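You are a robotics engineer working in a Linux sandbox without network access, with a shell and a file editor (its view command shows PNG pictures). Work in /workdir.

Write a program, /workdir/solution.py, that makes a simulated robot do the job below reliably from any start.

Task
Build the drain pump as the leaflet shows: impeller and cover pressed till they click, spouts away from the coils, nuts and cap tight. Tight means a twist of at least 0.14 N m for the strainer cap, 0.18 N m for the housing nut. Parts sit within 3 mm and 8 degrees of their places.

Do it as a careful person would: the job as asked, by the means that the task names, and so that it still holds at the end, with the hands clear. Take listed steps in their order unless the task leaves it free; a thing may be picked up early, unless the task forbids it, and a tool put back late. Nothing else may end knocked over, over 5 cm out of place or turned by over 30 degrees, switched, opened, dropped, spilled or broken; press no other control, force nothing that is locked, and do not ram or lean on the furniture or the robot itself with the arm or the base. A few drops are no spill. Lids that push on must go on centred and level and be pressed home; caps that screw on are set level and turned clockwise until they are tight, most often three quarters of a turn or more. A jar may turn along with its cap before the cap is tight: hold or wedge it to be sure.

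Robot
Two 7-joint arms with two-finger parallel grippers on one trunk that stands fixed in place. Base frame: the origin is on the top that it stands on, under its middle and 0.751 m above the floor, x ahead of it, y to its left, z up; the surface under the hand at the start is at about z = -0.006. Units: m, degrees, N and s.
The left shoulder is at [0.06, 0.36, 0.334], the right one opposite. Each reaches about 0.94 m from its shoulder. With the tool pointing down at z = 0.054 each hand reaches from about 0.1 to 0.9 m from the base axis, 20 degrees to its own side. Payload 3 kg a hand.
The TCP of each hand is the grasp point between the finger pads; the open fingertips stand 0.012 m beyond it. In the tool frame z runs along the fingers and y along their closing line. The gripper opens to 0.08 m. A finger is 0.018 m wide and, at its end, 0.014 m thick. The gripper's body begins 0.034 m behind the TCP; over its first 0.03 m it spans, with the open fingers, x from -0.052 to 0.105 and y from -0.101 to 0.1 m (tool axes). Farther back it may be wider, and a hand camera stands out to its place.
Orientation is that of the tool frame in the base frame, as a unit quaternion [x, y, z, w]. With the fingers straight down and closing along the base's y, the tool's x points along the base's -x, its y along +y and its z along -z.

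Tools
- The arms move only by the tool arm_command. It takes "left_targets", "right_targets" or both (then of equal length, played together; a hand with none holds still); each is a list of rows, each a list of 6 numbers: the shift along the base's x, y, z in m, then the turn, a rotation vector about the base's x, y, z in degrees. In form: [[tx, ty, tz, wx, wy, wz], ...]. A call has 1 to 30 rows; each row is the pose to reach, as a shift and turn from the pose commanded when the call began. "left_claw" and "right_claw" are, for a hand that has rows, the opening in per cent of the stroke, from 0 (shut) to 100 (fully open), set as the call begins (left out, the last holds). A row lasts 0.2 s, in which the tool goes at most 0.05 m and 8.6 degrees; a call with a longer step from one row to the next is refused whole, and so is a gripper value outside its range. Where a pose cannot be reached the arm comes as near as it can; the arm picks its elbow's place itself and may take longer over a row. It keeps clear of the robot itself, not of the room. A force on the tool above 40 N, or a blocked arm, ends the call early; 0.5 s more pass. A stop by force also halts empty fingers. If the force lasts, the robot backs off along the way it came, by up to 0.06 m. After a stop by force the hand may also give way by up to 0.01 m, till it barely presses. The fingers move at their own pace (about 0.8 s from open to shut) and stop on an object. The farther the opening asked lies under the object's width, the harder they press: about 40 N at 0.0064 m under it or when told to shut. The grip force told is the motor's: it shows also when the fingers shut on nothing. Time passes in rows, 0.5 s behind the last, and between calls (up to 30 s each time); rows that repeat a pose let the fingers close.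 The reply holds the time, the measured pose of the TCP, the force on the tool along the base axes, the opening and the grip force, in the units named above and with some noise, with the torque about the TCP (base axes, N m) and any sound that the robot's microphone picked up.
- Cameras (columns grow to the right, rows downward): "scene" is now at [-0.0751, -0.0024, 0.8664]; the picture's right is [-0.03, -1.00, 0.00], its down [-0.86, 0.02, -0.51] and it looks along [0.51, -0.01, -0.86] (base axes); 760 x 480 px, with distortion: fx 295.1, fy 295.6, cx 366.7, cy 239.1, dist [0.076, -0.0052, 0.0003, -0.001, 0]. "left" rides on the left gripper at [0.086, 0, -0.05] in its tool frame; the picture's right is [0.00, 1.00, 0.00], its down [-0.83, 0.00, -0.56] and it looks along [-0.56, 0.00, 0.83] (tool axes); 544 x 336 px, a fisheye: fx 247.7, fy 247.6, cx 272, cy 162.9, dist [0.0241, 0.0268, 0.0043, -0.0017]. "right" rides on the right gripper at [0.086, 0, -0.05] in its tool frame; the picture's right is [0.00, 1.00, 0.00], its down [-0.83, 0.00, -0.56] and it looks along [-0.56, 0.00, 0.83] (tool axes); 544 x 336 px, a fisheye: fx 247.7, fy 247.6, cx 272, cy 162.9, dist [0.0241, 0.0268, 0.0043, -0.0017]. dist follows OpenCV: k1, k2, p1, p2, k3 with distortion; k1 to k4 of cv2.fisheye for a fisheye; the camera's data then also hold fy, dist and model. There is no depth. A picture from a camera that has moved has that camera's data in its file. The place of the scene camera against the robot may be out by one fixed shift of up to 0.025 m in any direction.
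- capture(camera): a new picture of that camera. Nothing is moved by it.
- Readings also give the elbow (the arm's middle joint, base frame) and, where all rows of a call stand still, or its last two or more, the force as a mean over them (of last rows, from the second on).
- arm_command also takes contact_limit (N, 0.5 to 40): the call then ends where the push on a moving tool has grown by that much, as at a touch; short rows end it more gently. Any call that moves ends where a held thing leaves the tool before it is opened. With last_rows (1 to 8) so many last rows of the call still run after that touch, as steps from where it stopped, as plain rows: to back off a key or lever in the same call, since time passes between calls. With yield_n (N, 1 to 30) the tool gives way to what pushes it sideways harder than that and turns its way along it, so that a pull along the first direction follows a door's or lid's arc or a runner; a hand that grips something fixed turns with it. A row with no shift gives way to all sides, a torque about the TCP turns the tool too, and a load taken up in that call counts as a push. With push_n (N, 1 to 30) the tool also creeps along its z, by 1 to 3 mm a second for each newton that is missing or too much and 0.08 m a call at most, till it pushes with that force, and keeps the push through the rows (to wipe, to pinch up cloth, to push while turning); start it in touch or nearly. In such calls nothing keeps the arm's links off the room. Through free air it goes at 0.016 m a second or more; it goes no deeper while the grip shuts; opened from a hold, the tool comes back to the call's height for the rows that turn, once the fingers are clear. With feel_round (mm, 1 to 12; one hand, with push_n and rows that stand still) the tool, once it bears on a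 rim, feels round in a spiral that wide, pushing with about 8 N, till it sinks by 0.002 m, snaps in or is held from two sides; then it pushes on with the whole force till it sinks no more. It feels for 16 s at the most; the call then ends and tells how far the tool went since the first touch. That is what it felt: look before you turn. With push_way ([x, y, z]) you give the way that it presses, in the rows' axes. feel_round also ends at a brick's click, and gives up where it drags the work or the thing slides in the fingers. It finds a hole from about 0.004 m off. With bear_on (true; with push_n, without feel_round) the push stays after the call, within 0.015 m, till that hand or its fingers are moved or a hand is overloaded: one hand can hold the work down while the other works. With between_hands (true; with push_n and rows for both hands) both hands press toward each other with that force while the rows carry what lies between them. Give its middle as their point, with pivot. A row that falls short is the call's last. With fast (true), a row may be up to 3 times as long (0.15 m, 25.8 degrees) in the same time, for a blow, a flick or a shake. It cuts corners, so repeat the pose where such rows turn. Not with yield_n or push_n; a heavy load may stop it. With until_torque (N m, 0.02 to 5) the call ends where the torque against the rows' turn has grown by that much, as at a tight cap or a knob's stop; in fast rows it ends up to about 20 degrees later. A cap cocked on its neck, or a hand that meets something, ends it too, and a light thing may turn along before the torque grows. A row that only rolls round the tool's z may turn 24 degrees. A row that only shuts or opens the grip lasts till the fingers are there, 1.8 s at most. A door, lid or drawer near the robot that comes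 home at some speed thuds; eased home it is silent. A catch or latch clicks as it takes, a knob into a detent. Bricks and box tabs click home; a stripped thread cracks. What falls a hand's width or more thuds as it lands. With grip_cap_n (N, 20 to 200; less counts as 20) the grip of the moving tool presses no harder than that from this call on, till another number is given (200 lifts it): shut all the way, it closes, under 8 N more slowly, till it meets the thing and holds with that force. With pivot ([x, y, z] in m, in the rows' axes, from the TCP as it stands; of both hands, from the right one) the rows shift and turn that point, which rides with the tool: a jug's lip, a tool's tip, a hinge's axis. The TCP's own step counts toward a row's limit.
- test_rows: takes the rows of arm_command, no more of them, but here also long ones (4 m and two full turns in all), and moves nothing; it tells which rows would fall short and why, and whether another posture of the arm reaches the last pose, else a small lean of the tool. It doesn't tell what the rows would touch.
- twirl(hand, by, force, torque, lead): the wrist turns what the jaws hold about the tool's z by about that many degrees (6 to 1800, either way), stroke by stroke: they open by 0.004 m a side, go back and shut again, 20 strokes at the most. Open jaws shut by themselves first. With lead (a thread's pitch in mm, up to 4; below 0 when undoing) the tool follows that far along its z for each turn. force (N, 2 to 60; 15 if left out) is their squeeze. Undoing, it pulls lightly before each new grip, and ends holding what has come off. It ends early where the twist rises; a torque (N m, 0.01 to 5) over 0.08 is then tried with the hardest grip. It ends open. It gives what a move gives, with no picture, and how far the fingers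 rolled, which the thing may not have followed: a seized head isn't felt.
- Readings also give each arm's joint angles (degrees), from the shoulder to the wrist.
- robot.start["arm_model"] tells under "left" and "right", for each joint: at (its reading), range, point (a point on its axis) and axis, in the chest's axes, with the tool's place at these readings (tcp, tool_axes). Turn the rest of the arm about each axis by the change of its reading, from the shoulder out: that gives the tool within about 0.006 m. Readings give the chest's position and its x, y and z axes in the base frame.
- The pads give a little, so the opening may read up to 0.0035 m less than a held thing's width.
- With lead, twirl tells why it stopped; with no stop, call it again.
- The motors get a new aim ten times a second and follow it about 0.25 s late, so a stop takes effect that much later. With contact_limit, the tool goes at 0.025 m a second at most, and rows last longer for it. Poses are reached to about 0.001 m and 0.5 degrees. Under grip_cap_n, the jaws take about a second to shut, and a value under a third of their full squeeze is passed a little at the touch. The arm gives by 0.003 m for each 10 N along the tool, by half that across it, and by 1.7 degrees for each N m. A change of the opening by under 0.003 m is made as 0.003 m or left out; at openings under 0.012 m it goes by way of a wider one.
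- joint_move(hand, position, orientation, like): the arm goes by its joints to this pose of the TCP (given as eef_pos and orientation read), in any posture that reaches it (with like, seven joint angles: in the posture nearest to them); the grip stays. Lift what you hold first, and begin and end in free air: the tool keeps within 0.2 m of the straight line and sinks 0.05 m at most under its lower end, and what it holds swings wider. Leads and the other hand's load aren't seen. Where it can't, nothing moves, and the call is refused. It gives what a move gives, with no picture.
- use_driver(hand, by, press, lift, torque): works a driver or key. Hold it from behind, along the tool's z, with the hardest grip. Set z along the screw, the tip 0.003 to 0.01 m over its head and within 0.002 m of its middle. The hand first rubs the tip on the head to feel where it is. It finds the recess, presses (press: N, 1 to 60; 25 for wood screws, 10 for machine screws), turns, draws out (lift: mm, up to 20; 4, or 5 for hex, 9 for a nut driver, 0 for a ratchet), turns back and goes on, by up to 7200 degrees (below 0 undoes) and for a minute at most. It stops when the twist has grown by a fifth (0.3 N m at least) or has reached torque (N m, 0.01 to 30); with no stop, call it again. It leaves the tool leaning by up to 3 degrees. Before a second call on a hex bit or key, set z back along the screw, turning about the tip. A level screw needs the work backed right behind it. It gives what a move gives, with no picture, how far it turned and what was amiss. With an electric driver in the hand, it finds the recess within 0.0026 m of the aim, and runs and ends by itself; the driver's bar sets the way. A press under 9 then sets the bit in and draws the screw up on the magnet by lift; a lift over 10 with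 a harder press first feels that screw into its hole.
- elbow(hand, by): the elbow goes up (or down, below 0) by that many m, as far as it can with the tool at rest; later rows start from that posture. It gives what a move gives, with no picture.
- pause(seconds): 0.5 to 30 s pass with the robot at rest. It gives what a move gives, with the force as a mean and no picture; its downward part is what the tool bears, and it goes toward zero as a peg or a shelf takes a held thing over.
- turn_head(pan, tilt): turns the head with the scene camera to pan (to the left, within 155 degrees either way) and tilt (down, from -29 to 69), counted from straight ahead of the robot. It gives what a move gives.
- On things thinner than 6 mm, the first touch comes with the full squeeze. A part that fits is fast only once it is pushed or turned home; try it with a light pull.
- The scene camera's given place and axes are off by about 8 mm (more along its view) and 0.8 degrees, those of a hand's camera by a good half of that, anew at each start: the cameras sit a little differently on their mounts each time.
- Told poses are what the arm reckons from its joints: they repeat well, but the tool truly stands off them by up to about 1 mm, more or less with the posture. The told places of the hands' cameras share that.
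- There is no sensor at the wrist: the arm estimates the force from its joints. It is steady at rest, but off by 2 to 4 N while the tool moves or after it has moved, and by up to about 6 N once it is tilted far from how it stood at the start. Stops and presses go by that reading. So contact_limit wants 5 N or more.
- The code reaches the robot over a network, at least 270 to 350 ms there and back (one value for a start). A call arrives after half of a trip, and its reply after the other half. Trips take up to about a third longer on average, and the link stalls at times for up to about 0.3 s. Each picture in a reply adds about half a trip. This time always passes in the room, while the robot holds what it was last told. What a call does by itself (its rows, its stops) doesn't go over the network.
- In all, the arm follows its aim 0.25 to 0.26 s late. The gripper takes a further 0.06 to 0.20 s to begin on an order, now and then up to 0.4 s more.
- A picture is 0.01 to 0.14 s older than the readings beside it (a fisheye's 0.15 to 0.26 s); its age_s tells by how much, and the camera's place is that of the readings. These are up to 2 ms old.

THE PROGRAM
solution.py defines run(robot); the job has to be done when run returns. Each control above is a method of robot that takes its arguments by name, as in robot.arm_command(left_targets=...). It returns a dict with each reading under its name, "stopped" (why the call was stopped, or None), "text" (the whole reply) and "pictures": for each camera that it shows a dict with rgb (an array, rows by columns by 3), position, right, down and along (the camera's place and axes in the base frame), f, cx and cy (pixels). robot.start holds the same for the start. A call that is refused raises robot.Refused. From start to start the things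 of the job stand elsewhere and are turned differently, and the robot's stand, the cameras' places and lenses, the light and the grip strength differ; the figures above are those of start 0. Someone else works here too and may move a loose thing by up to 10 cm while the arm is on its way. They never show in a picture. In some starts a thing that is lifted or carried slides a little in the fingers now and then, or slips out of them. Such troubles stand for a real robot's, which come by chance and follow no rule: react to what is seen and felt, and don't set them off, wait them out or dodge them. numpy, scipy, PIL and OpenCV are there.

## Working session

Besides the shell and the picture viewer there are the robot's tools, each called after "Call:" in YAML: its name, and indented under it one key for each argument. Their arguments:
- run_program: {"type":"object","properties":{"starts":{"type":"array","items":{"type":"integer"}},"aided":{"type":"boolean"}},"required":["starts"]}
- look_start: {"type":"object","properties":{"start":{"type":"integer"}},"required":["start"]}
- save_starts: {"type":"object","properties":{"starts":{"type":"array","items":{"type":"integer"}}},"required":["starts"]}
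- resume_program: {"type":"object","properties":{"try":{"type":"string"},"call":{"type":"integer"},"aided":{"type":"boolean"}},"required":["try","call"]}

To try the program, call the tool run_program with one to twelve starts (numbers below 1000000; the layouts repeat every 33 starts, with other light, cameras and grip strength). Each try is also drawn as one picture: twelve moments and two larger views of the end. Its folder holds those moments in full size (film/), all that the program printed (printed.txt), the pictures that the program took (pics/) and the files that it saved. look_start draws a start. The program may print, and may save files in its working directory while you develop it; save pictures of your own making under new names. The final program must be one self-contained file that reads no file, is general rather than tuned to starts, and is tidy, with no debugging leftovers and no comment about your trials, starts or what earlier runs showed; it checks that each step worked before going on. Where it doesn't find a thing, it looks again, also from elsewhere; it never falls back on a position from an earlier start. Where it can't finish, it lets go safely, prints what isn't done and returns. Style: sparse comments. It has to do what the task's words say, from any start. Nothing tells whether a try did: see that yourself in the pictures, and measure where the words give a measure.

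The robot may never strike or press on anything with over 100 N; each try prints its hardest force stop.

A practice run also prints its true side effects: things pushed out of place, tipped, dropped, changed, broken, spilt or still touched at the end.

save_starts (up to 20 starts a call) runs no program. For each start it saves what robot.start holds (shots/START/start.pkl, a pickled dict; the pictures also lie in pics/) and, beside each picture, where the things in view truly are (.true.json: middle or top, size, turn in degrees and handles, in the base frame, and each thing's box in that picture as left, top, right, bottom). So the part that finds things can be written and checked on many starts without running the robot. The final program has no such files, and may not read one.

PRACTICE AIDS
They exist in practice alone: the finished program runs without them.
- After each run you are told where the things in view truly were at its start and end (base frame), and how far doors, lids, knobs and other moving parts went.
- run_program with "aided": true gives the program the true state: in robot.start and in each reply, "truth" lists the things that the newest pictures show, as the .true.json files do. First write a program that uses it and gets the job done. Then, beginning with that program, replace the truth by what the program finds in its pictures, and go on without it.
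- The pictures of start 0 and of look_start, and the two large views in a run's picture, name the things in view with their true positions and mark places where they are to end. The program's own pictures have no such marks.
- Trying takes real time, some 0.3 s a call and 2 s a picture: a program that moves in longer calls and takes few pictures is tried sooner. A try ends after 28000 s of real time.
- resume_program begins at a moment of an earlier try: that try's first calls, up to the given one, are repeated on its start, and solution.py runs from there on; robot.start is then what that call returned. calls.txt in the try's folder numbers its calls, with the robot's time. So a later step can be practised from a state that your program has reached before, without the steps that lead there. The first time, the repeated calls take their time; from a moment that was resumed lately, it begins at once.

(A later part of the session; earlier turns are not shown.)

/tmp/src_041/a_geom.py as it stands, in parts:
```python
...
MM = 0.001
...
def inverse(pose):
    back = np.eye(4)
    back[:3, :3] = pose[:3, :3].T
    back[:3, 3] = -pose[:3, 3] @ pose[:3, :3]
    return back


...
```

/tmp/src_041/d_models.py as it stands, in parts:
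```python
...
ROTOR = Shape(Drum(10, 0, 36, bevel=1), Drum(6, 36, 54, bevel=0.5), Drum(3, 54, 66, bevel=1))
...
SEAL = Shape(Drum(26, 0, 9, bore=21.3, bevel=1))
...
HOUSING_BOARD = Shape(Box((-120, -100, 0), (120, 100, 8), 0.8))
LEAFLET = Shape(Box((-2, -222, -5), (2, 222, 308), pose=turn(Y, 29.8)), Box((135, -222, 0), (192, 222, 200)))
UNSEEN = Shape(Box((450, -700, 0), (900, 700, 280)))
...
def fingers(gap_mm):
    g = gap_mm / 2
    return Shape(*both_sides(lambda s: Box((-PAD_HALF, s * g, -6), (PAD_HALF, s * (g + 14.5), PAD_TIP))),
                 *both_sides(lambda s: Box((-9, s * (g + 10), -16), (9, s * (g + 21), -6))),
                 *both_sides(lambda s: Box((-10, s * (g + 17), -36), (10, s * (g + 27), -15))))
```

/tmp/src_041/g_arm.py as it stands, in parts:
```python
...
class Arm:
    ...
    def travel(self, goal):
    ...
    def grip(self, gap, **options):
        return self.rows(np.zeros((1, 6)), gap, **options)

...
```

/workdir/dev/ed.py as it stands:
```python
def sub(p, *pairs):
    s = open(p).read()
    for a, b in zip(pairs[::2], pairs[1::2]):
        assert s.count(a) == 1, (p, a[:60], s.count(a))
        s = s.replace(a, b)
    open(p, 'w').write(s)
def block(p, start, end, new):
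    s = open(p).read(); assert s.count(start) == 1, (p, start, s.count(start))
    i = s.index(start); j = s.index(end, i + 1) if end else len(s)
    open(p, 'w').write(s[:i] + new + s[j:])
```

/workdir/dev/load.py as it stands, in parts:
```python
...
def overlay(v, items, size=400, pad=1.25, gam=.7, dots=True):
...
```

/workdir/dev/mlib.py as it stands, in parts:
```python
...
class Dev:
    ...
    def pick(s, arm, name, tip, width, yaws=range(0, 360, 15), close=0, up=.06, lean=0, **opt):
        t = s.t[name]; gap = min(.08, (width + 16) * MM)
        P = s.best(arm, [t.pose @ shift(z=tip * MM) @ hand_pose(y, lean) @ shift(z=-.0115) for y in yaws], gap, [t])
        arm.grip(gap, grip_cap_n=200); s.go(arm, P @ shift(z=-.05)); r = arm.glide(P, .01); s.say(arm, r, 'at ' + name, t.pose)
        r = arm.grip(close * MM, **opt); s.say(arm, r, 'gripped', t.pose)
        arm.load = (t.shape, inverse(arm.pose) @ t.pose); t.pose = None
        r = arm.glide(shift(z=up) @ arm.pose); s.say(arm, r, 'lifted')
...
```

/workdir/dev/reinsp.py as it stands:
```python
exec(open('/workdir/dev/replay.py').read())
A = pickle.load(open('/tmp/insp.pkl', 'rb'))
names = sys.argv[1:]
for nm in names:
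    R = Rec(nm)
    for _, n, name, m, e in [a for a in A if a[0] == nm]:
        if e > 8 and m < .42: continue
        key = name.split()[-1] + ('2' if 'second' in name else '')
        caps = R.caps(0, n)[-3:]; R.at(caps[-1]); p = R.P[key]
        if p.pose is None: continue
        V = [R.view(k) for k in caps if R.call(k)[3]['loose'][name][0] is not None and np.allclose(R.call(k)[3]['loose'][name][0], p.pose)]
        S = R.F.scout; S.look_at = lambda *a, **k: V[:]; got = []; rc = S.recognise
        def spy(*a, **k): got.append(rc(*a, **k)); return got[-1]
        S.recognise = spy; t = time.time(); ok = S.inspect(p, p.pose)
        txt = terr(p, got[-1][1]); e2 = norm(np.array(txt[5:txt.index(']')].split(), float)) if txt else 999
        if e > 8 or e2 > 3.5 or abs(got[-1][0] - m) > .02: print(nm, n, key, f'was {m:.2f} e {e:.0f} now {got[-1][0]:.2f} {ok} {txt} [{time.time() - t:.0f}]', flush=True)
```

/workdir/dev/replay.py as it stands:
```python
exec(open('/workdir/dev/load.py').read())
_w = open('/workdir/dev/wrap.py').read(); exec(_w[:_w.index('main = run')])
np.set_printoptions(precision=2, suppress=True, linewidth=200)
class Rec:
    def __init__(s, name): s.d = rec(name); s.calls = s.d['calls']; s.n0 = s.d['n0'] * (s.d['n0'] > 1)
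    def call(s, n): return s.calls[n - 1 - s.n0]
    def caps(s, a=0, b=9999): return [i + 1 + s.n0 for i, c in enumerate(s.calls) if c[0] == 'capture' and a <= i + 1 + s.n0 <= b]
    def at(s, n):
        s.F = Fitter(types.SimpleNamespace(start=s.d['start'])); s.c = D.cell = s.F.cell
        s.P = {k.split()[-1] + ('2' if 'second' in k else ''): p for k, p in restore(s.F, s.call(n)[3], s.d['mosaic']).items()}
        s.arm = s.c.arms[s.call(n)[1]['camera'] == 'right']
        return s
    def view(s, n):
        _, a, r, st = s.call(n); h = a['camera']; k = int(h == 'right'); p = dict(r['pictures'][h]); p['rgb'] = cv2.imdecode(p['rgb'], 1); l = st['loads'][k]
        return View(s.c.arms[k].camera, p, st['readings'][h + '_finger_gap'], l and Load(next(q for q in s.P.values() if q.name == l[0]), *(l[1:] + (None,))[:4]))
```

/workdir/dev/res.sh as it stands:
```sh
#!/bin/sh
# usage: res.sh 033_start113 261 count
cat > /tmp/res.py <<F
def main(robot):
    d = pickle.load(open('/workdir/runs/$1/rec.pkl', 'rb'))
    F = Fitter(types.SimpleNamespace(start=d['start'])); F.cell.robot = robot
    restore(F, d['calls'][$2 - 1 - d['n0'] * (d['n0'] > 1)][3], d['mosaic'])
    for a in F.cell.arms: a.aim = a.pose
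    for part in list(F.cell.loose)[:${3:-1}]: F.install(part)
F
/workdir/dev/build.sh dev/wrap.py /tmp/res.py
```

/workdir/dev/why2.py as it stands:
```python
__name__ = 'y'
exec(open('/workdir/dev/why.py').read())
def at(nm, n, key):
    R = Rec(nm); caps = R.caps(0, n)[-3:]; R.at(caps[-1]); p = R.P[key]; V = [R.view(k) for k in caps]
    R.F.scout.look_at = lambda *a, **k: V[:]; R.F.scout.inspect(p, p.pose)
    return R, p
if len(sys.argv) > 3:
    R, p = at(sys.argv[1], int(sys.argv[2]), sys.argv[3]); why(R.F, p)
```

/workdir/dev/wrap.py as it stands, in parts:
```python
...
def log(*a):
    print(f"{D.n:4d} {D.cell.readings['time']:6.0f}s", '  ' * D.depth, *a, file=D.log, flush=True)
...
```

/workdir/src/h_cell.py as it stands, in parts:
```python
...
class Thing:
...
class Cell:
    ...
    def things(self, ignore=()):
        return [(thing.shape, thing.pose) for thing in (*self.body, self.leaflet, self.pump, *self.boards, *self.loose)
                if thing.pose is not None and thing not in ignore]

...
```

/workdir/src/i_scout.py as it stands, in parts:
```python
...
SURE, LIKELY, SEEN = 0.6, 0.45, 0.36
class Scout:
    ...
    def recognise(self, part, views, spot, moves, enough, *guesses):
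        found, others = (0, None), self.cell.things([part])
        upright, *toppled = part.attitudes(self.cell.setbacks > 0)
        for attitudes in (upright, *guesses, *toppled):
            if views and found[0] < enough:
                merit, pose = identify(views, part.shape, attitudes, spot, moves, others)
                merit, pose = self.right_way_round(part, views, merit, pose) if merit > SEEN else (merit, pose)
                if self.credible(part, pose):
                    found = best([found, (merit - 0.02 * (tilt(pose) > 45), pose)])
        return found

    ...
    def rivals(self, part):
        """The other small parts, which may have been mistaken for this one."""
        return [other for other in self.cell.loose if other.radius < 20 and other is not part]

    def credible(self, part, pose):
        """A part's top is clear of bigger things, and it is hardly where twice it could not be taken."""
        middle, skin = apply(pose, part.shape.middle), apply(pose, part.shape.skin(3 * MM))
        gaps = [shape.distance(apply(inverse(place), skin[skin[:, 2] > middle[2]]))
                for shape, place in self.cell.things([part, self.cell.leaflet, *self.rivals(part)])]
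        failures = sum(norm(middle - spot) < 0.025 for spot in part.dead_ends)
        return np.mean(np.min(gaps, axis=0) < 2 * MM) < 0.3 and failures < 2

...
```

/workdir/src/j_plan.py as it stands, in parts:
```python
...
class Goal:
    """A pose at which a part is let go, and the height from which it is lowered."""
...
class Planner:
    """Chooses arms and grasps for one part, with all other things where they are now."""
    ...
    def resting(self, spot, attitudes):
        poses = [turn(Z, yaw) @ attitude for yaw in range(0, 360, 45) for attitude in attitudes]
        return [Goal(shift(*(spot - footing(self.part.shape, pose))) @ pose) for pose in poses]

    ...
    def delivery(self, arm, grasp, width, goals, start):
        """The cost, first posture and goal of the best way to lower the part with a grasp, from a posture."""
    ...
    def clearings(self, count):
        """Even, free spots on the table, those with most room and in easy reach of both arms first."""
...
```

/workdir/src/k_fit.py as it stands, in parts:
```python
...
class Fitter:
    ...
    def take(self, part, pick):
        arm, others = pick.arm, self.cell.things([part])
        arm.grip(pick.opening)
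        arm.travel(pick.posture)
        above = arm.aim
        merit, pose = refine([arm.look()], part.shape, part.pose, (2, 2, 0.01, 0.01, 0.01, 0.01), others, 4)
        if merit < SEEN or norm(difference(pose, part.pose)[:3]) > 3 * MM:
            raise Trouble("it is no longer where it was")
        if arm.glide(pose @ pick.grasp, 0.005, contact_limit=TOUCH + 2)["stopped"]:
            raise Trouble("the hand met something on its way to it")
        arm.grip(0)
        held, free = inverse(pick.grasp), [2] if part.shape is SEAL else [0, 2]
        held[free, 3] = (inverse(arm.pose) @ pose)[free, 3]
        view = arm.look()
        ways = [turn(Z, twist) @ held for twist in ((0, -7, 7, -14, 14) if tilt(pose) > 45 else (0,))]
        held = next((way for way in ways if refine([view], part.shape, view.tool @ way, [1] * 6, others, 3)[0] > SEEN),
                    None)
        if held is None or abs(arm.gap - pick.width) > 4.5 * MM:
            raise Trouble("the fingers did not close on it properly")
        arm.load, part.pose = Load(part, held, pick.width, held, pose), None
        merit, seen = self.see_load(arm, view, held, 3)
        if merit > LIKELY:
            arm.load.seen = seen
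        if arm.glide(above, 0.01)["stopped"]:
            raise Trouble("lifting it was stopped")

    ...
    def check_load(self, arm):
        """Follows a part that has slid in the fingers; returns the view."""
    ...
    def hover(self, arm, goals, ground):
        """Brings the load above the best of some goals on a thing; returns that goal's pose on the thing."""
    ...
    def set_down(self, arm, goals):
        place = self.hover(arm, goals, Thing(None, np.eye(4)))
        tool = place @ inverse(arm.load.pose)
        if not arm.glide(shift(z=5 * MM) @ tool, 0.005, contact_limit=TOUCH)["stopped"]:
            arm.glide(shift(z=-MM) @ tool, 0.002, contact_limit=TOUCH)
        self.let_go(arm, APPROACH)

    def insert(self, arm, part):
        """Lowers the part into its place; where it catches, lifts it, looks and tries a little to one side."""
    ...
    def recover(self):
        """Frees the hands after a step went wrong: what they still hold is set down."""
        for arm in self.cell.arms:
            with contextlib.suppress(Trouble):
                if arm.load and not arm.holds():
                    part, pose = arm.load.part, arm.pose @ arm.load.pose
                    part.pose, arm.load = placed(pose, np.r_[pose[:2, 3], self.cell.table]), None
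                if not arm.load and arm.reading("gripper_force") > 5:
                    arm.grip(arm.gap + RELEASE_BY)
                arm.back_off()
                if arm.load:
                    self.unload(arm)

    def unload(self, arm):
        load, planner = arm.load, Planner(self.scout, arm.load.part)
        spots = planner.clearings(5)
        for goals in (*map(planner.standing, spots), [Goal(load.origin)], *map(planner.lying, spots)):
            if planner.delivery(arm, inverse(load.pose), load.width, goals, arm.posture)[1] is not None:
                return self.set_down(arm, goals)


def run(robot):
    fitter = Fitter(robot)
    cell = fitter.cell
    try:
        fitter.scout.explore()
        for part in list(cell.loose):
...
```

View /tmp/a.png

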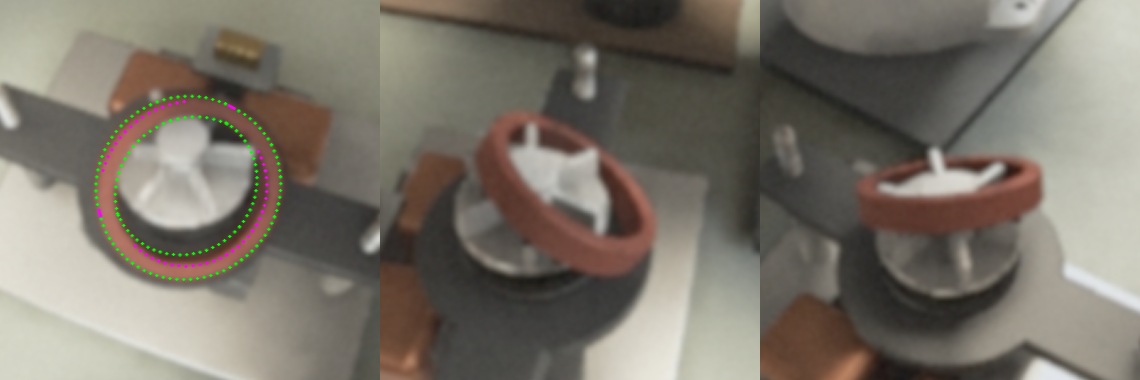

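```bash
cd /workdir && python3 dev/lg.py 043_176 88 110 v | grep -v "refine" | cut -c1-170; python3 dev/lg.py 043_176 110 428 v | grep "recognise -> rotor" | awk '{gsub(/[\[\]]/,""); if (sqrt($8^2+$9^2)<40 && $6>0) print}' | cut -c1-120;  python3 dev/lg.py 043_176 382 394 v | cut -c1-170
```

```text
89 recognise -> rotor 3 0.65 err [0.77 -0.19 0.17] tilt 90.7/90 yaw -10.6/74.0
89 inspect -> True err [0.77 -0.19 0.17] tilt 90.7/90 yaw -9.4/74.0
89 next_move -> right cost 8.5 lean 117 STAGED
89 take
90  r 1 [0 0 0 0 0 0.] {claw: 38.3} at [56.3 -747.1 293.3] F [-0.3 0.7 0.3] Tz 0.0 gap 0.0306 0.0
97  r 15 [-63.4 226.1 -344.7 -0.2 28.4 -6.6] {} at [181.1 311.1 58.3] F [0.1 0.9 0.0] Tz -0.0 gap 0.0306 0.1
99  r 10 [-0.2 -1.2 -45 0 0 -0.] {cl: 8} at [180.7 310.2 13.7] F [-0.9 0.0 1.8] Tz 0.1 gap 0.0306 0.2
100  r 1 [0 0 0 0 0 0.] {claw: 0.0} at [180.6 310.2 13.6] F [-1.3 0.4 1.9] Tz 0.0 gap 0.0187 31.0
101 see_load -> 0.50 err [-1.85 -2.16 1.09] tilt 88.5/90 yaw -126.2/67.0
102  r 5 [0.2 1.2 45 -0 -0 0.] {} at [181.1 311.7 58.8] F [0.3 -0.3 0.1] Tz -0.1 gap 0.0189 30.9
102 take -> err [-2.78 -0.99 1.51] tilt 89.7/106 yaw -114.5/-18.0
102 set_down
102 hover
104  r 17 [194.6 -401.6 51.3 2.4 -6.4 -77.4] {} at [375.7 -90.6 109.7] F [-1.5 -0.5 0.5] Tz 0.0 gap 0.0189 30.8
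106 see_load -> 0.08 err [-2.58 1.53 2.19] tilt 89.4/106 yaw 67.4/-77.0
106 see_load -> 0.66 err [-1.74 8.64 9.68] tilt 87.4/106 yaw 76.1/-77.0
106 see_load -> 0.12 err [-2.9 1.72 5.71] tilt 87.7/106 yaw 75.9/-77.0
106 see_load -> 0.09 err [-2.65 3.13 5.88] tilt 80.0/106 yaw 78.3/-77.0
106 see_load -> 0.66 err [-3.07 1.51 5.28] tilt 97.1/106 yaw -101.1/-77.0
106 check_load -> err [-1.48 9.36 8.97] tilt 88.7/106 yaw 73.3/-77.0
106 hover TROUBLE its place is out of reach with this grasp
106 set_down TROUBLE its place is out of reach with this grasp
106 recover
107  r 3 [0.1 -0.0 14.5 -0.0 -0.0 0.1] {cl: 10} at [375.9 -90.2 80.2] F [-0.8 -0.6 -0.2] Tz -0.0 gap 0.0189 31.4
108  r 3 [0 0 14.9 0 0 0.] {cl: 10} at [375.9 -90 95.4] F [-1.6 -0.5 -0.1] Tz -0.0 gap 0.0189 31.4
109  r 4 [0 0.2 15.2 0 0 0.] {cl: 10} at [375.7 -90.2 111.] F [-0.6 -1.1 1.5] Tz -0.0 gap 0.0189 31.3
109 survey 8
232 recognise -> rotor 3 0.28 err -15.38 -1.26 -95.2 tilt 1.2/116 yaw -6.0/3.0
259 recognise -> rotor 4 0.34 err 4.37 -29.47 -158.89 tilt 26.3/112 yaw 2.9/51.0
259 recognise -> rotor 4 0.30 err 14.07 -26.76 -165.83 tilt 163.2/112 yaw 178.9/51.0
259 recognise -> rotor 4 0.31 err -13.13 -18 -142.09 tilt 1.9/112 yaw -0.0/51.0
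259 recognise -> rotor 4 0.38 err -26.89 -16.44 -143.41 tilt 92.6/112 yaw 138.3/51.0
259 recognise -> rotor 4 0.33 err -15.81 -21.89 -160.59 tilt 177.3/112 yaw 180.0/51.0
259 recognise -> rotor 4 0.31 err -14.45 -19.99 -145.92 tilt 0.8/112 yaw 0.0/51.0
259 recognise -> rotor 4 0.33 err -23.16 -31.13 -119.53 tilt 1.7/112 yaw -0.0/51.0
259 recognise -> rotor 4 0.33 err -30.12 0.22 -161.55 tilt 169.5/112 yaw -175.9/51.0
259 recognise -> rotor 4 0.27 err -33.4 -1.08 -146.04 tilt 12.4/112 yaw 4.1/51.0
419 recognise -> rotor 3 0.64 err -0.68 -0.19 0.12 tilt 82.6/84 yaw 25.4/-104.0
428 recognise -> rotor 3 0.73 err -0.14 -0.13 -0.18 tilt 83.6/84 yaw 72.5/-104.0
382 refine way_round 0.31
382 recognise -> rotor 3 0.47 err [-78.31 34.71 -37.58] tilt 11.2/179 yaw 4.3/163.0
382 inspect -> True err [-78.31 34.71 -37.58] tilt 11.2/179 yaw -167.4/163.0
382 next_move -> right cost 6.1 lean 30 direct
382 take
383  r 1 [0 0 0 0 0 0.] {claw: 32.5} at [298.1 334.8 70.9] F [0.9 1.8 0.1] Tz 0.2 gap 0.0265 0.0
387  r 14 [-125.2 340.6 -58.6 16.1 16.1 13.3] {} at [202.3 372.9 91.5] F [0.2 -0.3 1.7] Tz 0.2 gap 0.0265 0.1
388 refine take 0.36
389  r 10 [-0.2 -1.7 -45 0 -0 0.] {cl: 8} at [202.4 371 46.1] F [-0.5 0.5 1.2] Tz 0.3 gap 0.0265 0.0
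390  r 1 [0 0 0 0 0 0.] {claw: 0.0} at [202.3 370.9 46.1] F [-0.4 0.5 1.4] Tz 0.3 gap 0.0108 31.0
391 take TROUBLE the fingers did not close on it properly
391 recover
392  r 1 [0 0 0 0 0 0.] {claw: 24.8} at [202.3 370.9 46.] F [-0.3 0.6 1.2] Tz 0.4 gap 0.0198 0.2
393  r 3 [-0.1 -0.1 14.6 -0.0 -0.1 -0.2] {cl: 10} at [202 371.2 61.] F [-0.6 -0.1 -0.1] Tz -0.0 gap 0.0198 0.0
394  r 4 [-0.3 0.3 15 0.1 -0.0 0.0] {cl: 10} at [201.9 371.3 75.5] F [-0.8 1.2 1.4] Tz -0.2 gap 0.0198 0.1
```

```bash
cd /workdir && cat > /tmp/e5.py <<'E'
import sys; sys.path.insert(0, '/workdir/dev')
from ed import *
sub('/workdir/src/i_scout.py', "if self.credible(part, pose):", "if self.credible(part, pose, self.rivals(part) if merit > SURE else []):",
'''    def credible(self, part, pose):
        """A part's top is clear of bigger things,''', '''    def credible(self, part, pose, ignore):
        """A part's top is clear of other things,''', "self.cell.leaflet, *self.rivals(part)])]", "self.cell.leaflet, *ignore])]")
sub('/workdir/src/k_fit.py', '''        place = self.hover(arm, goals, Thing(None, np.eye(4)))
        tool = place''', '''        self.lower(arm, self.hover(arm, goals, Thing(None, np.eye(4))))

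    def lower(self, arm, place):
        tool = place''', '''is set down."""
        for arm in self.cell.arms:''', '''is set down."""
        for arm in 3 * self.cell.arms:''')
block('/workdir/src/k_fit.py', '    def unload(self', '\n\ndef run', '''    def unload(self, arm):
        """Sets a load down by feel: standing, where it came from, lying, or as it hangs in the fingers."""
        with contextlib.suppress(Trouble):
            self.check_load(arm)
        load, planner = arm.load, Planner(self.scout, arm.load.part)
        spots, hanging = planner.clearings(5), [arm.pose @ load.pose]
        anyhow = [planner.resting(spot + height * Z, hanging) for height in (0, 0.006, 0.015) for spot in spots]
        for goals in (*map(planner.standing, spots), [Goal(load.origin)], *map(planner.lying, spots), *anyhow):
            _, posture, goal = planner.delivery(arm, inverse(load.pose), load.width, goals, arm.posture)
            if posture is not None:
                arm.travel(posture)
                return self.lower(arm, goal.pose)
''')
E
python3 /tmp/e5.py; tail -45 src/k_fit.py; timeout 500 python3 dev/reinsp.py 041_176 | grep True; dev/res.sh 043_start191 237 1
```

```text
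            stiff = stops[-1] or twist - arm.reading("ft_torque")[2] > part.twist + 0.1
            if sum(stops[-5:]) == 4:
                arm.glide(above, 0.01)
                return
        raise Trouble("it did not get tight")

    def recover(self):
        """Frees the hands after a step went wrong: what they still hold is set down."""
        for arm in 3 * self.cell.arms:
            with contextlib.suppress(Trouble):
                if arm.load and not arm.holds():
                    part, pose = arm.load.part, arm.pose @ arm.load.pose
                    part.pose, arm.load = placed(pose, np.r_[pose[:2, 3], self.cell.table]), None
                if not arm.load and arm.reading("gripper_force") > 5:
                    arm.grip(arm.gap + RELEASE_BY)
                arm.back_off()
                if arm.load:
                    self.unload(arm)

    def unload(self, arm):
        """Sets a load down by feel: standing, where it came from, lying, or as it hangs in the fingers."""
        with contextlib.suppress(Trouble):
            self.check_load(arm)
        load, planner = arm.load, Planner(self.scout, arm.load.part)
        spots, hanging = planner.clearings(5), [arm.pose @ load.pose]
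        anyhow = [planner.resting(spot + height * Z, hanging) for height in (0, 0.006, 0.015) for spot in spots]
        for goals in (*map(planner.standing, spots), [Goal(load.origin)], *map(planner.lying, spots), *anyhow):
            _, posture, goal = planner.delivery(arm, inverse(load.pose), load.width, goals, arm.posture)
            if posture is not None:
                arm.travel(posture)
                return self.lower(arm, goal.pose)


def run(robot):
    fitter = Fitter(robot)
    cell = fitter.cell
    try:
        fitter.scout.explore()
        for part in list(cell.loose):
            fitter.install(part)
    except Trouble as trouble:
        print(f"Stopped: {trouble}. Not done: {', '.join(part.name for part in cell.loose)}.")
    for arm in cell.arms:
        with contextlib.suppress(Trouble):
            arm.travel(PARKED)
041_176 319 rotor was 0.51 e 528 now 0.51 True err [ 340.46 -403.84   -0.8 ] tilt 90.0/90 yaw -107.7/74.0 [1]
041_176 407 rotor was 0.61 e 30 now 0.67 True err [-0.84 -0.42 -1.22] tilt 92.1/90 yaw 78.2/74.0 [2]
041_176 732 rotor was 0.59 e 30 now 0.62 True err [-0.11 -0.29 -0.53] tilt 90.9/90 yaw 77.3/74.0 [2]
041_176 848 rotor was 0.55 e 544 now 0.55 True err [ 364.27 -403.76   16.48] tilt 68.5/90 yaw -17.1/74.0 [1]
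041_176 1000 rotor was 0.43 e 69 now 0.46 True err [26.73 55.78 21.31] tilt 160.6/90 yaw 176.9/74.0 [2]
2268 solution.py
```

Call:
resume_program:
  try: "runs/043_start191"
  call: 237
  aided: true

```text
start 191: the program ran to its end; ended at 631 s after 76 calls; force stops 1, the hardest at 40 N; side effects: none; picture: runs/044_start191/film.png
truly, at the start (base frame, m): pump motor middle [0.242, -0.209, 0.032], turned 92.0 degrees; magnet rotor middle [0.391, -0.089, 0.025], turned 9.0 degrees; brass bearing middle [0.432, 0.131, 0.002], turned -55.0 degrees; red pump seal middle [0.336, 0.152, 0.004], turned 47.0 degrees; pump housing middle [0.407, -0.437, 0.039], turned -126.0 degrees; blue strainer middle [0.178, 0.025, 0.025], turned -146.0 degrees; white impeller middle [0.416, 0.058, 0.009], turned -61.0 degrees; strainer cap middle [0.237, -0.401, 0.014], turned -90.0 degrees; housing nut middle [0.194, -0.535, 0.011], turned -68.0 degrees; housing nut middle [0.091, -0.518, 0.003], turned 111.0 degrees; yellow terminal cover middle [0.186, 0.125, 0.009], turned -158.0 degrees; pump leaflet middle [0.606, -0.263, 0.124], turned -91.0 degrees; rotor board middle [0.298, 0.075, 0.002], turned -91.0 degrees
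truly, at the end (base frame, m): pump motor middle [0.241, -0.208, 0.032], turned 92.0 degrees; brass bearing middle [0.228, -0.209, 0.058], turned -118.0 degrees; red pump seal middle [0.229, -0.209, 0.057], turned 104.0 degrees; pump housing middle [0.407, -0.437, 0.039], turned -126.0 degrees; blue strainer middle [0.178, 0.025, 0.025], turned -146.0 degrees; white impeller middle [0.228, -0.209, 0.075], turned -133.0 degrees; strainer cap middle [0.237, -0.401, 0.014], turned -90.0 degrees; housing nut middle [0.194, -0.535, 0.011], turned -68.0 degrees; housing nut middle [0.091, -0.518, 0.003], turned 111.0 degrees; yellow terminal cover middle [0.186, 0.125, 0.009], turned -158.0 degrees; housing board middle [0.297, -0.461, -0.004], turned -90.0 degrees; rotor board middle [0.298, 0.075, 0.002], turned -91.0 degrees; pump leaflet middle [0.606, -0.263, 0.124], turned -91.0 degrees
seal: it does not sit in the fingers as it did
```

```bash
cd /workdir && python3 dev/lg.py 044_191 0 999 v | grep -v "refine\|^[0-9]*  [lr] .*{}" | cut -c1-150 | head -60; cat > /tmp/t7.py <<'E'
import sys
sys.argv=sys.argv[:1]; exec(open('/workdir/dev/why2.py').read()); ims=[]
for n in (319,848):
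    R,p=at('041_176',n,'rotor'); V=[R.view(k) for k in R.caps(0,n)[-2:]]
    ims+=[overlay(v,[(ROTOR,p.pose)],size=300,pad=2) for v in V]
cv2.imwrite('/tmp/a.png', np.hstack(ims)[...,::-1])
E
python3 /tmp/t7.py
```

```text
237 install ======== seal
255 follow_pump -> 3 pump err [-0.46 -0.08 -0.04 -0.14]
255 review -> None err [-0.58 -0.16 1.09] tilt 39.2/39 yaw -136.5/53.0 TRUE on pump [-5.26 8.7 74.5] home 60 tilt 39 yaw -39.0
262 recognise -> seal 3 0.72 err [-0.64 -0.29 0.95] tilt 38.7/39 yaw -136.5/53.0
262 inspect -> True err [-0.64 -0.29 0.95] tilt 38.7/39 yaw -137.0/53.0
262 next_move -> left cost 4.7 lean 39 STAGED
262 take
263  l 1 [0 0 0 0 0 0.] {claw: 75.9} at [-1.8 2.7 175.8] F [-0.2 1.9 0.7] Tz 0.0 gap 0.0611 0.0
266  l 10 [-0.2 -0.7 -45 -0 0 0.] {cl: 8} at [-6.6 9.3 80.2] F [0.6 1.7 -0.8] Tz 0.0 gap 0.0611 0.0
267  l 1 [0 0 0 0 0 0.] {claw: 0.0} at [-6.2 8.8 80.3] F [0.4 1.9 -0.7] Tz 0.0 gap 0.0509 39.7
268 see_load -> 0.66 err [-0.42 0.24 2.43] tilt 38.6/39 yaw -137.1/54.0
269 take -> err [0.1 0.09 13.45] tilt 38.5/40 yaw -137.1/56.0
269 set_down
269 hover
272 see_load -> 0.40 err [-0.6 0.34 15.42] tilt 36.7/40 yaw -47.3/145.0
272 see_load -> 0.25 err [-12.21 12.93 12.36] tilt 28.0/40 yaw -47.3/145.0
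272 see_load -> 0.40 err [-0.59 0.34 15.42] tilt 36.7/40 yaw -47.3/145.0
272 see_load -> 0.28 err [-2.82 2.85 12.74] tilt 27.7/40 yaw -47.3/145.0
272 see_load -> 0.28 err [0.69 -1.12 17.84] tilt 44.1/40 yaw -47.3/145.0
272 check_load TROUBLE it does not sit in the fingers as it did
272 hover TROUBLE it does not sit in the fingers as it did
272 set_down TROUBLE it does not sit in the fingers as it did
272 recover
273  l 1 [0 0 0 0 0 0.] {claw: 40.0} at [404.9 -104.8 56.7] F [0.4 1.0 0.1] Tz 0.1 gap 0.032 0.1
279 recognise -> seal 3 0.88 err [-0.54 -0.36 0.66] tilt 0.3/0 yaw 1.5/143.0
279 inspect -> True err [-0.54 -0.36 0.66] tilt 0.0/0 yaw 0.0/143.0
279 next_move -> left cost 2.5 lean 0 direct
279 take
280  l 1 [0 0 0 0 0 0.] {claw: 25.0} at [407.7 -110.9 90.7] F [1.2 1.9 -1.0] Tz -0.0 gap 0.0198 0.1
283  l 10 [0.4 -0.6 -45 -0 -0 -0.] {cl: 8} at [409.7 -78.6 7.3] F [-1.3 1.0 -0.5] Tz 0.1 gap 0.0198 0.0
284  l 1 [0 0 0 0 0 0.] {claw: 0.0} at [409.7 -78.5 7.3] F [-1.2 1.1 -0.5] Tz 0.1 gap 0.0051 40.4
285 see_load -> 0.81 err [-0.03 -0.43 1.64] tilt 0.6/0 yaw -0.3/145.0
286 take -> err [-0.12 0.29 0.48] tilt 0.3/0 yaw -0.3/145.0
286 insert
286 hover
288 see_load -> 0.73 err [0.46 0.09 2.5] tilt 0.6/0 yaw -43.1/102.0
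288 see_load -> 0.72 err [0.63 0.37 2.79] tilt 0.8/0 yaw -43.1/102.0
288 see_load -> 0.73 err [0.45 0.08 2.48] tilt 0.6/0 yaw -43.1/102.0
288 see_load -> 0.72 err [0.19 -0.45 2.02] tilt 0.2/0 yaw -43.1/102.0
288 see_load -> 0.52 err [0.37 0.16 1.39] tilt 3.9/0 yaw -43.1/102.0
288 check_load -> err [0.22 0.23 1.] tilt 0.2/0 yaw -43.1/102.0
288 follow_pump -> 1 pump err [-0.05 -0.25 -0.04 0.25]
289  l 5 [0.4 -0.0 -20 -0 -0 0.3] {cl: 8} at [-5.8 -22.6 120.0] F [0.3 2.8 1.1] Tz 0.0 gap 0.0051 40.3
290  l 2 [0 0 -8 0 -0 -0.] {cl: 8} at [-5.7 -22.3 112.4] F [-0.6 1.2 0.9] Tz -0.0 gap 0.0051 40.2
291  l 1 [0 0 -1.5 0 -0 -0.] {cl: 6} at [-5.7 -22.4 110.8] F [-0.4 1.4 0.2] Tz 0.0 gap 0.0051 39.6
292  l 4 [0 0 -5 0 -0 -0.] {cl: 6} at [-5.9 -22.2 105.8] F [-0.4 0.3 -0.8] Tz 0.1 gap 0.0051 39.8
292 sink -> 0.1
292 let_go
293  l 1 [0 0 0 0 0 0.] {claw: 18.8} at [-5.9 -22.3 105.8] F [-0.7 0.4 -0.8] Tz 0.1 gap 0.015 0.0
300 follow_pump -> 2 pump err [-0.42 -0.6 -0.04 -0.08]
300 review -> 2.4 err [0.31 -0.04 -0.96] tilt 1.7/6 yaw 91.9/104.0 TRUE on pump [-1.61 -1.44 62.5] home 60 tilt 6 yaw 12.0
300 nudge
301  l 1 [0 0 0 0 0 0.] {claw: 87.5} at [-2.9 -4.8 193.6] F [-0.5 2.2 -0.6] Tz 0.2 gap 0.0704 0.1
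303  l 12 [0 -0 -47 0 0 -0.] {cl: 6} at [0.4 -0.0 75.3] F [1.0 2.9 0.8] Tz 0.0 gap 0.0704 0.0
304  l 5 [-8.3 5.2 0 -0 -0 0.] {cl: 8} at [5.1 7.5 75.2] F [1.3 0.7 -0.2] Tz -0.1 gap 0.0707 1.3
305  l 10 [16.5 -10.3 0 -0 -0 0.] {cl: 8} at [-4.7 -8.1 74.6] F [-2.5 2.3 -1.3] Tz -0.0 gap 0.0704 0.1
306  l 5 [-8.2 5.1 0 -0 -0 0.] {cl: 8} at [-0.1 0.0 75.4] F [-0.3 0.2 -0.6] Tz 0.0 gap 0.0704 0.0
313 follow_pump -> 2 pump err [-0.47 -0.23 -0.04 -0.19]
313 review -> 2.4 err [-0.48 0.2 0.77] tilt 2.3/2 yaw 91.8/104.0 TRUE on pump [-0.58 -0.47 60.5] home 60 tilt 2 yaw 12.0
313 install -> DONE seal TRUE on pump [-0.58 -0.47 60.5] home 60 tilt 2 yaw 12.0
```

View /tmp/a.png

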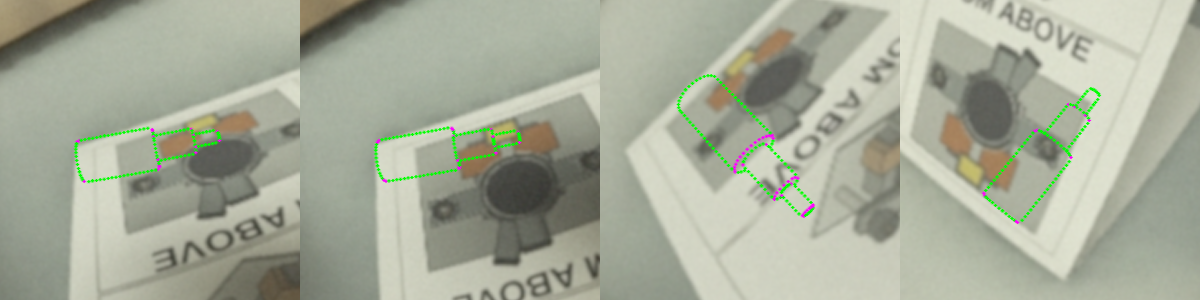

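```bash
cd /workdir && cat > /tmp/e6.py <<'E'
import sys; sys.path.insert(0, '/workdir/dev')
from ed import *
sub('/workdir/src/i_scout.py', "self.cell.things([part, self.cell.leaflet, *ignore])]", "self.cell.things([part, *ignore])]")
sub('/workdir/src/d_models.py', "(2, 222, 308)", "(70, 222, 308)")
sub('/workdir/src/k_fit.py', '''        arm.grip(0)
        held, free''', '''        squashes = part.shape is SEAL and pick.width > part.radius * MM
        arm.grip(pick.width - 3.5 * MM if squashes else 0)
        held, free''')
E
python3 /tmp/e6.py; timeout 500 python3 dev/reinsp.py 041_176 | grep True; dev/res.sh 043_start191 237 1
```

```text
041_176 407 rotor was 0.61 e 30 now 0.67 True err [-0.84 -0.42 -1.22] tilt 92.1/90 yaw 78.2/74.0 [2]
041_176 732 rotor was 0.59 e 30 now 0.62 True err [-0.11 -0.29 -0.53] tilt 90.9/90 yaw 77.3/74.0 [2]
041_176 1000 rotor was 0.43 e 69 now 0.46 True err [26.73 55.78 21.31] tilt 160.6/90 yaw 176.9/74.0 [2]
2269 solution.py
```

Call:
resume_program:
  try: "runs/043_start191"
  call: 237
  aided: true

```text
start 191: the program ran to its end; ended at 1299 s after 439 calls; force stops 0; side effects: none; picture: runs/045_start191/film.png
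truly, at the start (base frame, m): pump motor middle [0.242, -0.209, 0.032], turned 92.0 degrees; magnet rotor middle [0.391, -0.089, 0.025], turned 9.0 degrees; brass bearing middle [0.432, 0.131, 0.002], turned -55.0 degrees; red pump seal middle [0.336, 0.152, 0.004], turned 47.0 degrees; pump housing middle [0.407, -0.437, 0.039], turned -126.0 degrees; blue strainer middle [0.178, 0.025, 0.025], turned -146.0 degrees; white impeller middle [0.416, 0.058, 0.009], turned -61.0 degrees; strainer cap middle [0.237, -0.401, 0.014], turned -90.0 degrees; housing nut middle [0.194, -0.535, 0.011], turned -68.0 degrees; housing nut middle [0.091, -0.518, 0.003], turned 111.0 degrees; yellow terminal cover middle [0.186, 0.125, 0.009], turned -158.0 degrees; pump leaflet middle [0.606, -0.263, 0.124], turned -91.0 degrees; rotor board middle [0.298, 0.075, 0.002], turned -91.0 degrees
truly, at the end (base frame, m): pump motor middle [0.24, -0.203, 0.032], turned 89.0 degrees; brass bearing middle [0.228, -0.203, 0.058], turned -121.0 degrees; red pump seal middle [0.229, -0.203, 0.057], turned 26.0 degrees; pump housing middle [0.407, -0.437, 0.039], turned -126.0 degrees; blue strainer middle [0.178, 0.025, 0.025], turned -146.0 degrees; white impeller middle [0.228, -0.204, 0.075], turned -135.0 degrees; strainer cap middle [0.237, -0.401, 0.014], turned -90.0 degrees; housing nut middle [0.194, -0.535, 0.011], turned -68.0 degrees; housing nut middle [0.091, -0.518, 0.003], turned 111.0 degrees; yellow terminal cover middle [0.186, 0.125, 0.009], turned -158.0 degrees; housing board middle [0.297, -0.461, -0.004], turned -90.0 degrees; rotor board middle [0.298, 0.075, 0.002], turned -91.0 degrees; pump leaflet middle [0.606, -0.263, 0.124], turned -91.0 degrees
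seal: lifting it was stopped
seal: lifting it was stopped
seal: lifting it was stopped
seal: lifting it was stopped
seal: lifting it was stopped
seal: it is not home
seal: it is not home
seal: lifting it was stopped
seal: it is not home
seal: it is not home
seal: lifting it was stopped
seal: lifting it was stopped
seal: it is not home
```

```bash
cd /workdir && python3 dev/lg.py 045_191 0 999 v | grep "review ->\|next_move\|TROUBLE\|nudge$\|claw: 6\|left the tool\|DONE" | grep -v "take TROUBLE" | cut -c1-140 | head -90
```

```text
255 review -> None err [-0.63 -0.16 0.95] tilt 38.9/39 yaw -136.5/53.0 TRUE on pump [-5.26 8.7 74.5] home 60 tilt 39 yaw -39.0
262 next_move -> left cost 4.7 lean 39 STAGED
267  l 1 [0 0 0 0 0 0.] {claw: 60.3} at [-6.4 8.9 80.2] F [0.4 3.2 -0.3] Tz -0.0 gap 0.0512 12.1
269  l 5 [0.6 0.8 45 0 -0 -0.] {} at [-5.8 9.0 104.3] F [-0.2 2.0 -1.1] Tz -0.1 gap 0.0483 0.9 stopped in row 3 (left hand): the held thing 
287 next_move -> left cost 5.2 lean 40 STAGED
292  l 1 [0 0 0 0 0 0.] {claw: 60.3} at [-4.3 6.6 78.6] F [-0.2 0.8 0.0] Tz 0.0 gap 0.0518 14.2
294  l 5 [0.6 0.6 45 0 -0 -0.] {} at [-3.3 6.3 110.2] F [-1.4 2.4 0.0] Tz 0.0 gap 0.0486 2.6 stopped in row 4 (left hand): the held thing le
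310 next_move -> left cost 5.1 lean 31 STAGED
316  l 1 [0 0 0 0 0 0.] {claw: 60.3} at [-4.9 5.7 78.7] F [-0.2 -0.2 -0.8] Tz 0.1 gap 0.0518 14.6
318  l 5 [0.5 0.9 45 -0 0 0.] {} at [-3.8 5.0 107.9] F [-0.3 1.6 -1.1] Tz -0.0 gap 0.048 0.4 stopped in row 4 (left hand): the held thing le
336 next_move -> left cost 5.3 lean 41 STAGED
341  l 1 [0 0 0 0 0 0.] {claw: 60.8} at [-6.2 4.9 78.3] F [3.2 1.9 -1.8] Tz -0.0 gap 0.0512 11.4
343  l 5 [0.5 1.2 45 0 -0 0.] {} at [-5.0 4.2 105.7] F [0.2 2.2 -1.7] Tz -0.0 gap 0.0486 0.9 stopped in row 4 (left hand): the held thing le
346 check_load TROUBLE it does not sit in the fingers as it did
362 next_move -> left cost 5.5 lean 41 STAGED
368  l 1 [0 0 0 0 0 0.] {claw: 60.3} at [-4.5 -5.5 81.9] F [-0.1 1.6 -0.5] Tz -0.0 gap 0.0512 16.0
370  l 5 [-0.7 0.4 45 -0 -0 -0.] {} at [-4.2 -5.1 109.3] F [-0.2 2.0 -2.3] Tz -0.1 gap 0.0477 0.9 stopped in row 4 (left hand): the held thi
373 check_load TROUBLE it does not sit in the fingers as it did
385 review -> 28.1 err [-1.25 1.28 -2.34] tilt 32.8/42 yaw -40.0/59.0 TRUE on pump [-5.75 -5.29 75.5] home 60 tilt 42 yaw -33.0
385 nudge
400 review -> 35.3 err [-0.38 0.52 0.79] tilt 41.8/42 yaw -71.7/59.0 TRUE on pump [-5.75 -5.29 75.5] home 60 tilt 42 yaw -33.0
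400 nudge
412 review -> 34.7 err [0.37 -0.41 0.39] tilt 41.2/42 yaw -69.1/59.0 TRUE on pump [-4.88 -5.41 75.5] home 60 tilt 42 yaw -32.0
417 review -> 35.0 err [0.38 -0.52 0.73] tilt 41.2/42 yaw -69.1/59.0 TRUE on pump [-4.88 -5.41 75.5] home 60 tilt 42 yaw -32.0
417 nudge
429 review -> 34.8 err [-0.41 -0.06 0.46] tilt 41.3/41 yaw -69.1/60.0 TRUE on pump [-5.88 -5.4 75.5] home 60 tilt 41 yaw -31.0
429 nudge
442 review -> None err [-4.99 6.59 -15.55] tilt 0.0/41 yaw 91.2/63.0 TRUE on pump [-6.86 -4.38 75.5] home 60 tilt 41 yaw -28.0
448 review -> None err [-4.79 6.55 -15.55] tilt 0.0/41 yaw 91.3/63.0 TRUE on pump [-6.86 -4.38 75.5] home 60 tilt 41 yaw -28.0
457 next_move -> left cost 5.6 lean 32 STAGED
463  l 1 [0 0 0 0 0 0.] {claw: 60.3} at [-7.3 -3.6 80.9] F [0.4 2.9 0.1] Tz -0.0 gap 0.0512 11.5
465  l 5 [-0.3 0.6 45 0 -0 -0.] {} at [-7.0 -3.8 108.5] F [0.2 1.6 -0.4] Tz -0.0 gap 0.0483 0.8 stopped in row 4 (left hand): the held thing
467 check_load TROUBLE it does not sit in the fingers as it did
481 review -> 34.6 err [0.21 -0.33 0.57] tilt 40.6/41 yaw -109.6/48.0 TRUE on pump [-5.68 5.6 75.5] home 60 tilt 41 yaw -43.0
481 nudge
499 review -> 34.9 err [-0.21 -0.1 0.88] tilt 40.7/41 yaw -141.9/40.0 TRUE on pump [-7.74 2.64 75.5] home 60 tilt 41 yaw -51.0
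499 nudge
510 review -> 34.4 err [-0.12 -0.08 0.28] tilt 40.9/41 yaw -110.9/44.0 TRUE on pump [-6.72 3.62 75.5] home 60 tilt 41 yaw -47.0
515 review -> 34.3 err [-0.27 -0 0.16] tilt 41.1/41 yaw -129.1/44.0 TRUE on pump [-6.72 3.62 75.5] home 60 tilt 41 yaw -47.0
515 nudge
531 review -> 34.5 err [-0.05 0.24 0.58] tilt 40.5/41 yaw -139.9/46.0 TRUE on pump [-6.7 4.62 75.5] home 60 tilt 41 yaw -45.0
531 nudge
548 review -> 7.9 err [3.06 6.94 -8.1] tilt 1.1/41 yaw 90.3/44.0 TRUE on pump [-6 3.5 75.5] home 60 tilt 41 yaw -46.0
553 review -> None err [3.45 6.13 -15.55] tilt 0.0/41 yaw 90.4/44.0 TRUE on pump [-6 3.5 75.5] home 60 tilt 41 yaw -46.0
562 next_move -> left cost 5.6 lean 41 STAGED
568  l 1 [0 0 0 0 0 0.] {claw: 60.7} at [-6.4 2.9 79.0] F [1.8 1.4 -0.2] Tz -0.0 gap 0.0518 13.8
570  l 5 [0.2 0.7 45 0 -0 -0.] {} at [-5.5 1.9 112.7] F [0.0 0.7 -0.7] Tz 0.1 gap 0.0483 0.3 stopped in row 4 (left hand): the held thing le
584 review -> None err [-2.49 7.55 -15.55] tilt 0.0/41 yaw 90.5/39.0 TRUE on pump [-7 -2.5 75.5] home 60 tilt 41 yaw -51.0
597 next_move -> left cost 5.9 lean 32 STAGED
603  l 1 [0 0 0 0 0 0.] {claw: 60.7} at [-6.6 -1.5 78.8] F [-1.2 1.2 0.7] Tz 0.2 gap 0.0515 12.6
605  l 5 [-0.2 0.3 45 -0 0 0.] {} at [-6.9 -1.2 108.2] F [-0.1 1.7 -2.3] Tz 0.0 gap 0.0486 0.5 stopped in row 4 (left hand): the held thing 
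607 check_load TROUBLE it does not sit in the fingers as it did
623 review -> 34.7 err [-0.19 -0.29 0.69] tilt 40.7/41 yaw -115.5/20.0 TRUE on pump [-7 2.5 75.5] home 60 tilt 41 yaw -70.0
623 nudge
637 review -> 34.8 err [-0.26 0.01 0.07] tilt 40.1/40 yaw -153.2/21.0 TRUE on pump [-7 1.5 76.5] home 60 tilt 40 yaw -69.0
637 nudge
648 review -> 34.3 err [-0.41 -0.17 -0.26] tilt 39.8/40 yaw -124.4/21.0 TRUE on pump [-7.24 1.38 76.5] home 60 tilt 40 yaw -68.0
652 review -> 35.1 err [0.04 -0.28 0.42] tilt 40.0/40 yaw -147.8/21.0 TRUE on pump [-7.24 1.38 76.5] home 60 tilt 40 yaw -68.0
652 nudge
663 review -> 31.3 err [-0.63 -0.33 0.53] tilt 33.5/34 yaw -106.0/26.0 TRUE on pump [-4.21 -0.57 75.5] home 60 tilt 34 yaw -63.0
663 nudge
676 review -> 3.7 err [-0.42 0.11 1.68] tilt 3.2/3 yaw 89.5/26.0 TRUE on pump [-0.19 -1.5 60.5] home 60 tilt 3 yaw -63.0
676 install -> DONE seal TRUE on pump [-0.19 -1.5 60.5] home 60 tilt 3 yaw -63.0
```

```bash
cd /workdir && python3 dev/lg.py 044_191 266 274 v | grep "^[0-9]*  [lr] " | cut -c1-150; python3 dev/lg.py 045_191 400 408 v | grep "^[0-9]*  [lr] " | cut -c1-150; cat > /tmp/t7.py <<'E'
exec(open('/workdir/dev/replay.py').read())
R=Rec('044_191'); caps=R.caps(265,274); R.at(caps[-1]); print(caps, [R.call(n)[2]['left_finger_gap'] for n in range(266,274)])
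ims=[(255*(R.view(k).image/255)**.7).astype(np.uint8)[:,60:-60] for k in caps]
cv2.imwrite('/tmp/a.png', np.hstack(ims)[...,::-1])
E
python3 /tmp/t7.py; python3 - <<'E'
import glob,re
for f in sorted(glob.glob('/workdir/runs/03[237]_start*/log.txt')+glob.glob('/workdir/runs/04[0-3]_start*/log.txt')):
    s=open(f).read()
    if '======== seal' not in s or 'DONE seal' not in s: continue
    s=s[s.index('======== seal'):s.index('DONE seal')]
    r=re.findall(r'review -> (\S+) .*TRUE on pump \[\s*\S+\s+\S+\s+(\S+)\s*\] home 60 tilt (\d+)',s)
    if len(r)>2 or int(r[0][2])>12: print(f.split('/')[-2], ' '.join(f'{x[0]}:{x[1]}/{x[2]}' for x in r))
E
```

```text
266  l 10 [-0.2 -0.7 -45 -0 0 0.] {cl: 8} at [-6.6 9.3 80.2] F [0.6 1.7 -0.8] Tz 0.0 gap 0.0611 0.0
267  l 1 [0 0 0 0 0 0.] {claw: 0.0} at [-6.2 8.8 80.3] F [0.4 1.9 -0.7] Tz 0.0 gap 0.0509 39.7
269  l 5 [0.2 0.7 45 0 -0 -0.] {} at [-5.1 9.1 124.8] F [0.4 3.0 -1.7] Tz 0.0 gap 0.023 39.9
273  l 1 [0 0 0 0 0 0.] {claw: 40.0} at [404.9 -104.8 56.7] F [0.4 1.0 0.1] Tz 0.1 gap 0.032 0.1
401  l 1 [0 0 0 0 0 0.] {claw: 87.5} at [-7.4 -29.2 172.4] F [1.0 0.9 -0.2] Tz 0.1 gap 0.0698 0.1
403  l 12 [0 -0 -47 0 0 -0.] {cl: 6} at [-4.2 4.7 76.6] F [2.6 2.4 -0.6] Tz 0.0 gap 0.0698 0.1
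404  l 7 [-8.5 10.9 0 0 -0 0.] {cl: 8} at [0.8 7.6 76.1] F [2.3 0.6 -0.5] Tz -0.0 gap 0.0698 0.6 TOUCH6 
405  l 8 [8.8 -12.1 0.1 -0.1 0.0 -0.1] {cl: 8} at [-11.8 -0.1 75.9] F [0.5 1.8 0.5] Tz 0.0 gap 0.0698 0.1
406  l 5 [-5.9 7.6 0 0 0 -0.] {cl: 8} at [-3.9 5.2 76.6] F [1.7 0.4 0.9] Tz 0.1 gap 0.0698 0.1
407  l 5 [-0 0 47 -0 -0 0.] {} at [-3.9 5.9 123.2] F [0.5 3.2 -0.9] Tz 0.0 gap 0.0698 0.1
032_start100 17.4:76.5/31 None:76.5/31 4.7:62.5/6 2.7:62.5/3
033_start107 6.1:61.5/5 3.8:60.5/3 2.2:60.5/3 3.2:60.5/3
037_start157 4.2:62.5/5 3.7:61.5/3 3.7:61.5/3 3.6:61.5/3
041_start175 3.3:60.5/2 3.7:60.5/2 4.0:60.5/2 2.7:60.5/2
041_start178 30.9:75.5/30 4.9:60.5/3 3.8:60.5/3 4.3:60.5/3 3.5:60.5/3
043_start176 2.2:62.5/5 5.1:61.5/3 2.6:61.5/3 4.0:61.5/3 1.2:61.5/3 3.8:61.5/3 1.3:61.5/3 1.5:61.5/3
043_start179 5.2:62.5/5 3.9:61.5/3 3.2:61.5/3 3.0:61.5/1Traceback (most recent call last):
  File "/tmp/t7.py", line 2, in <module>
    R=Rec('044_191'); caps=R.caps(265,274); R.at(caps[-1]); print(caps, [R.call(n)[2]['left_finger_gap'] for n in range(266,274)])
                                                                         ~~~~~~~~~~~~^^^^^^^^^^^^^^^^^^^
KeyError: 'left_finger_gap'
```

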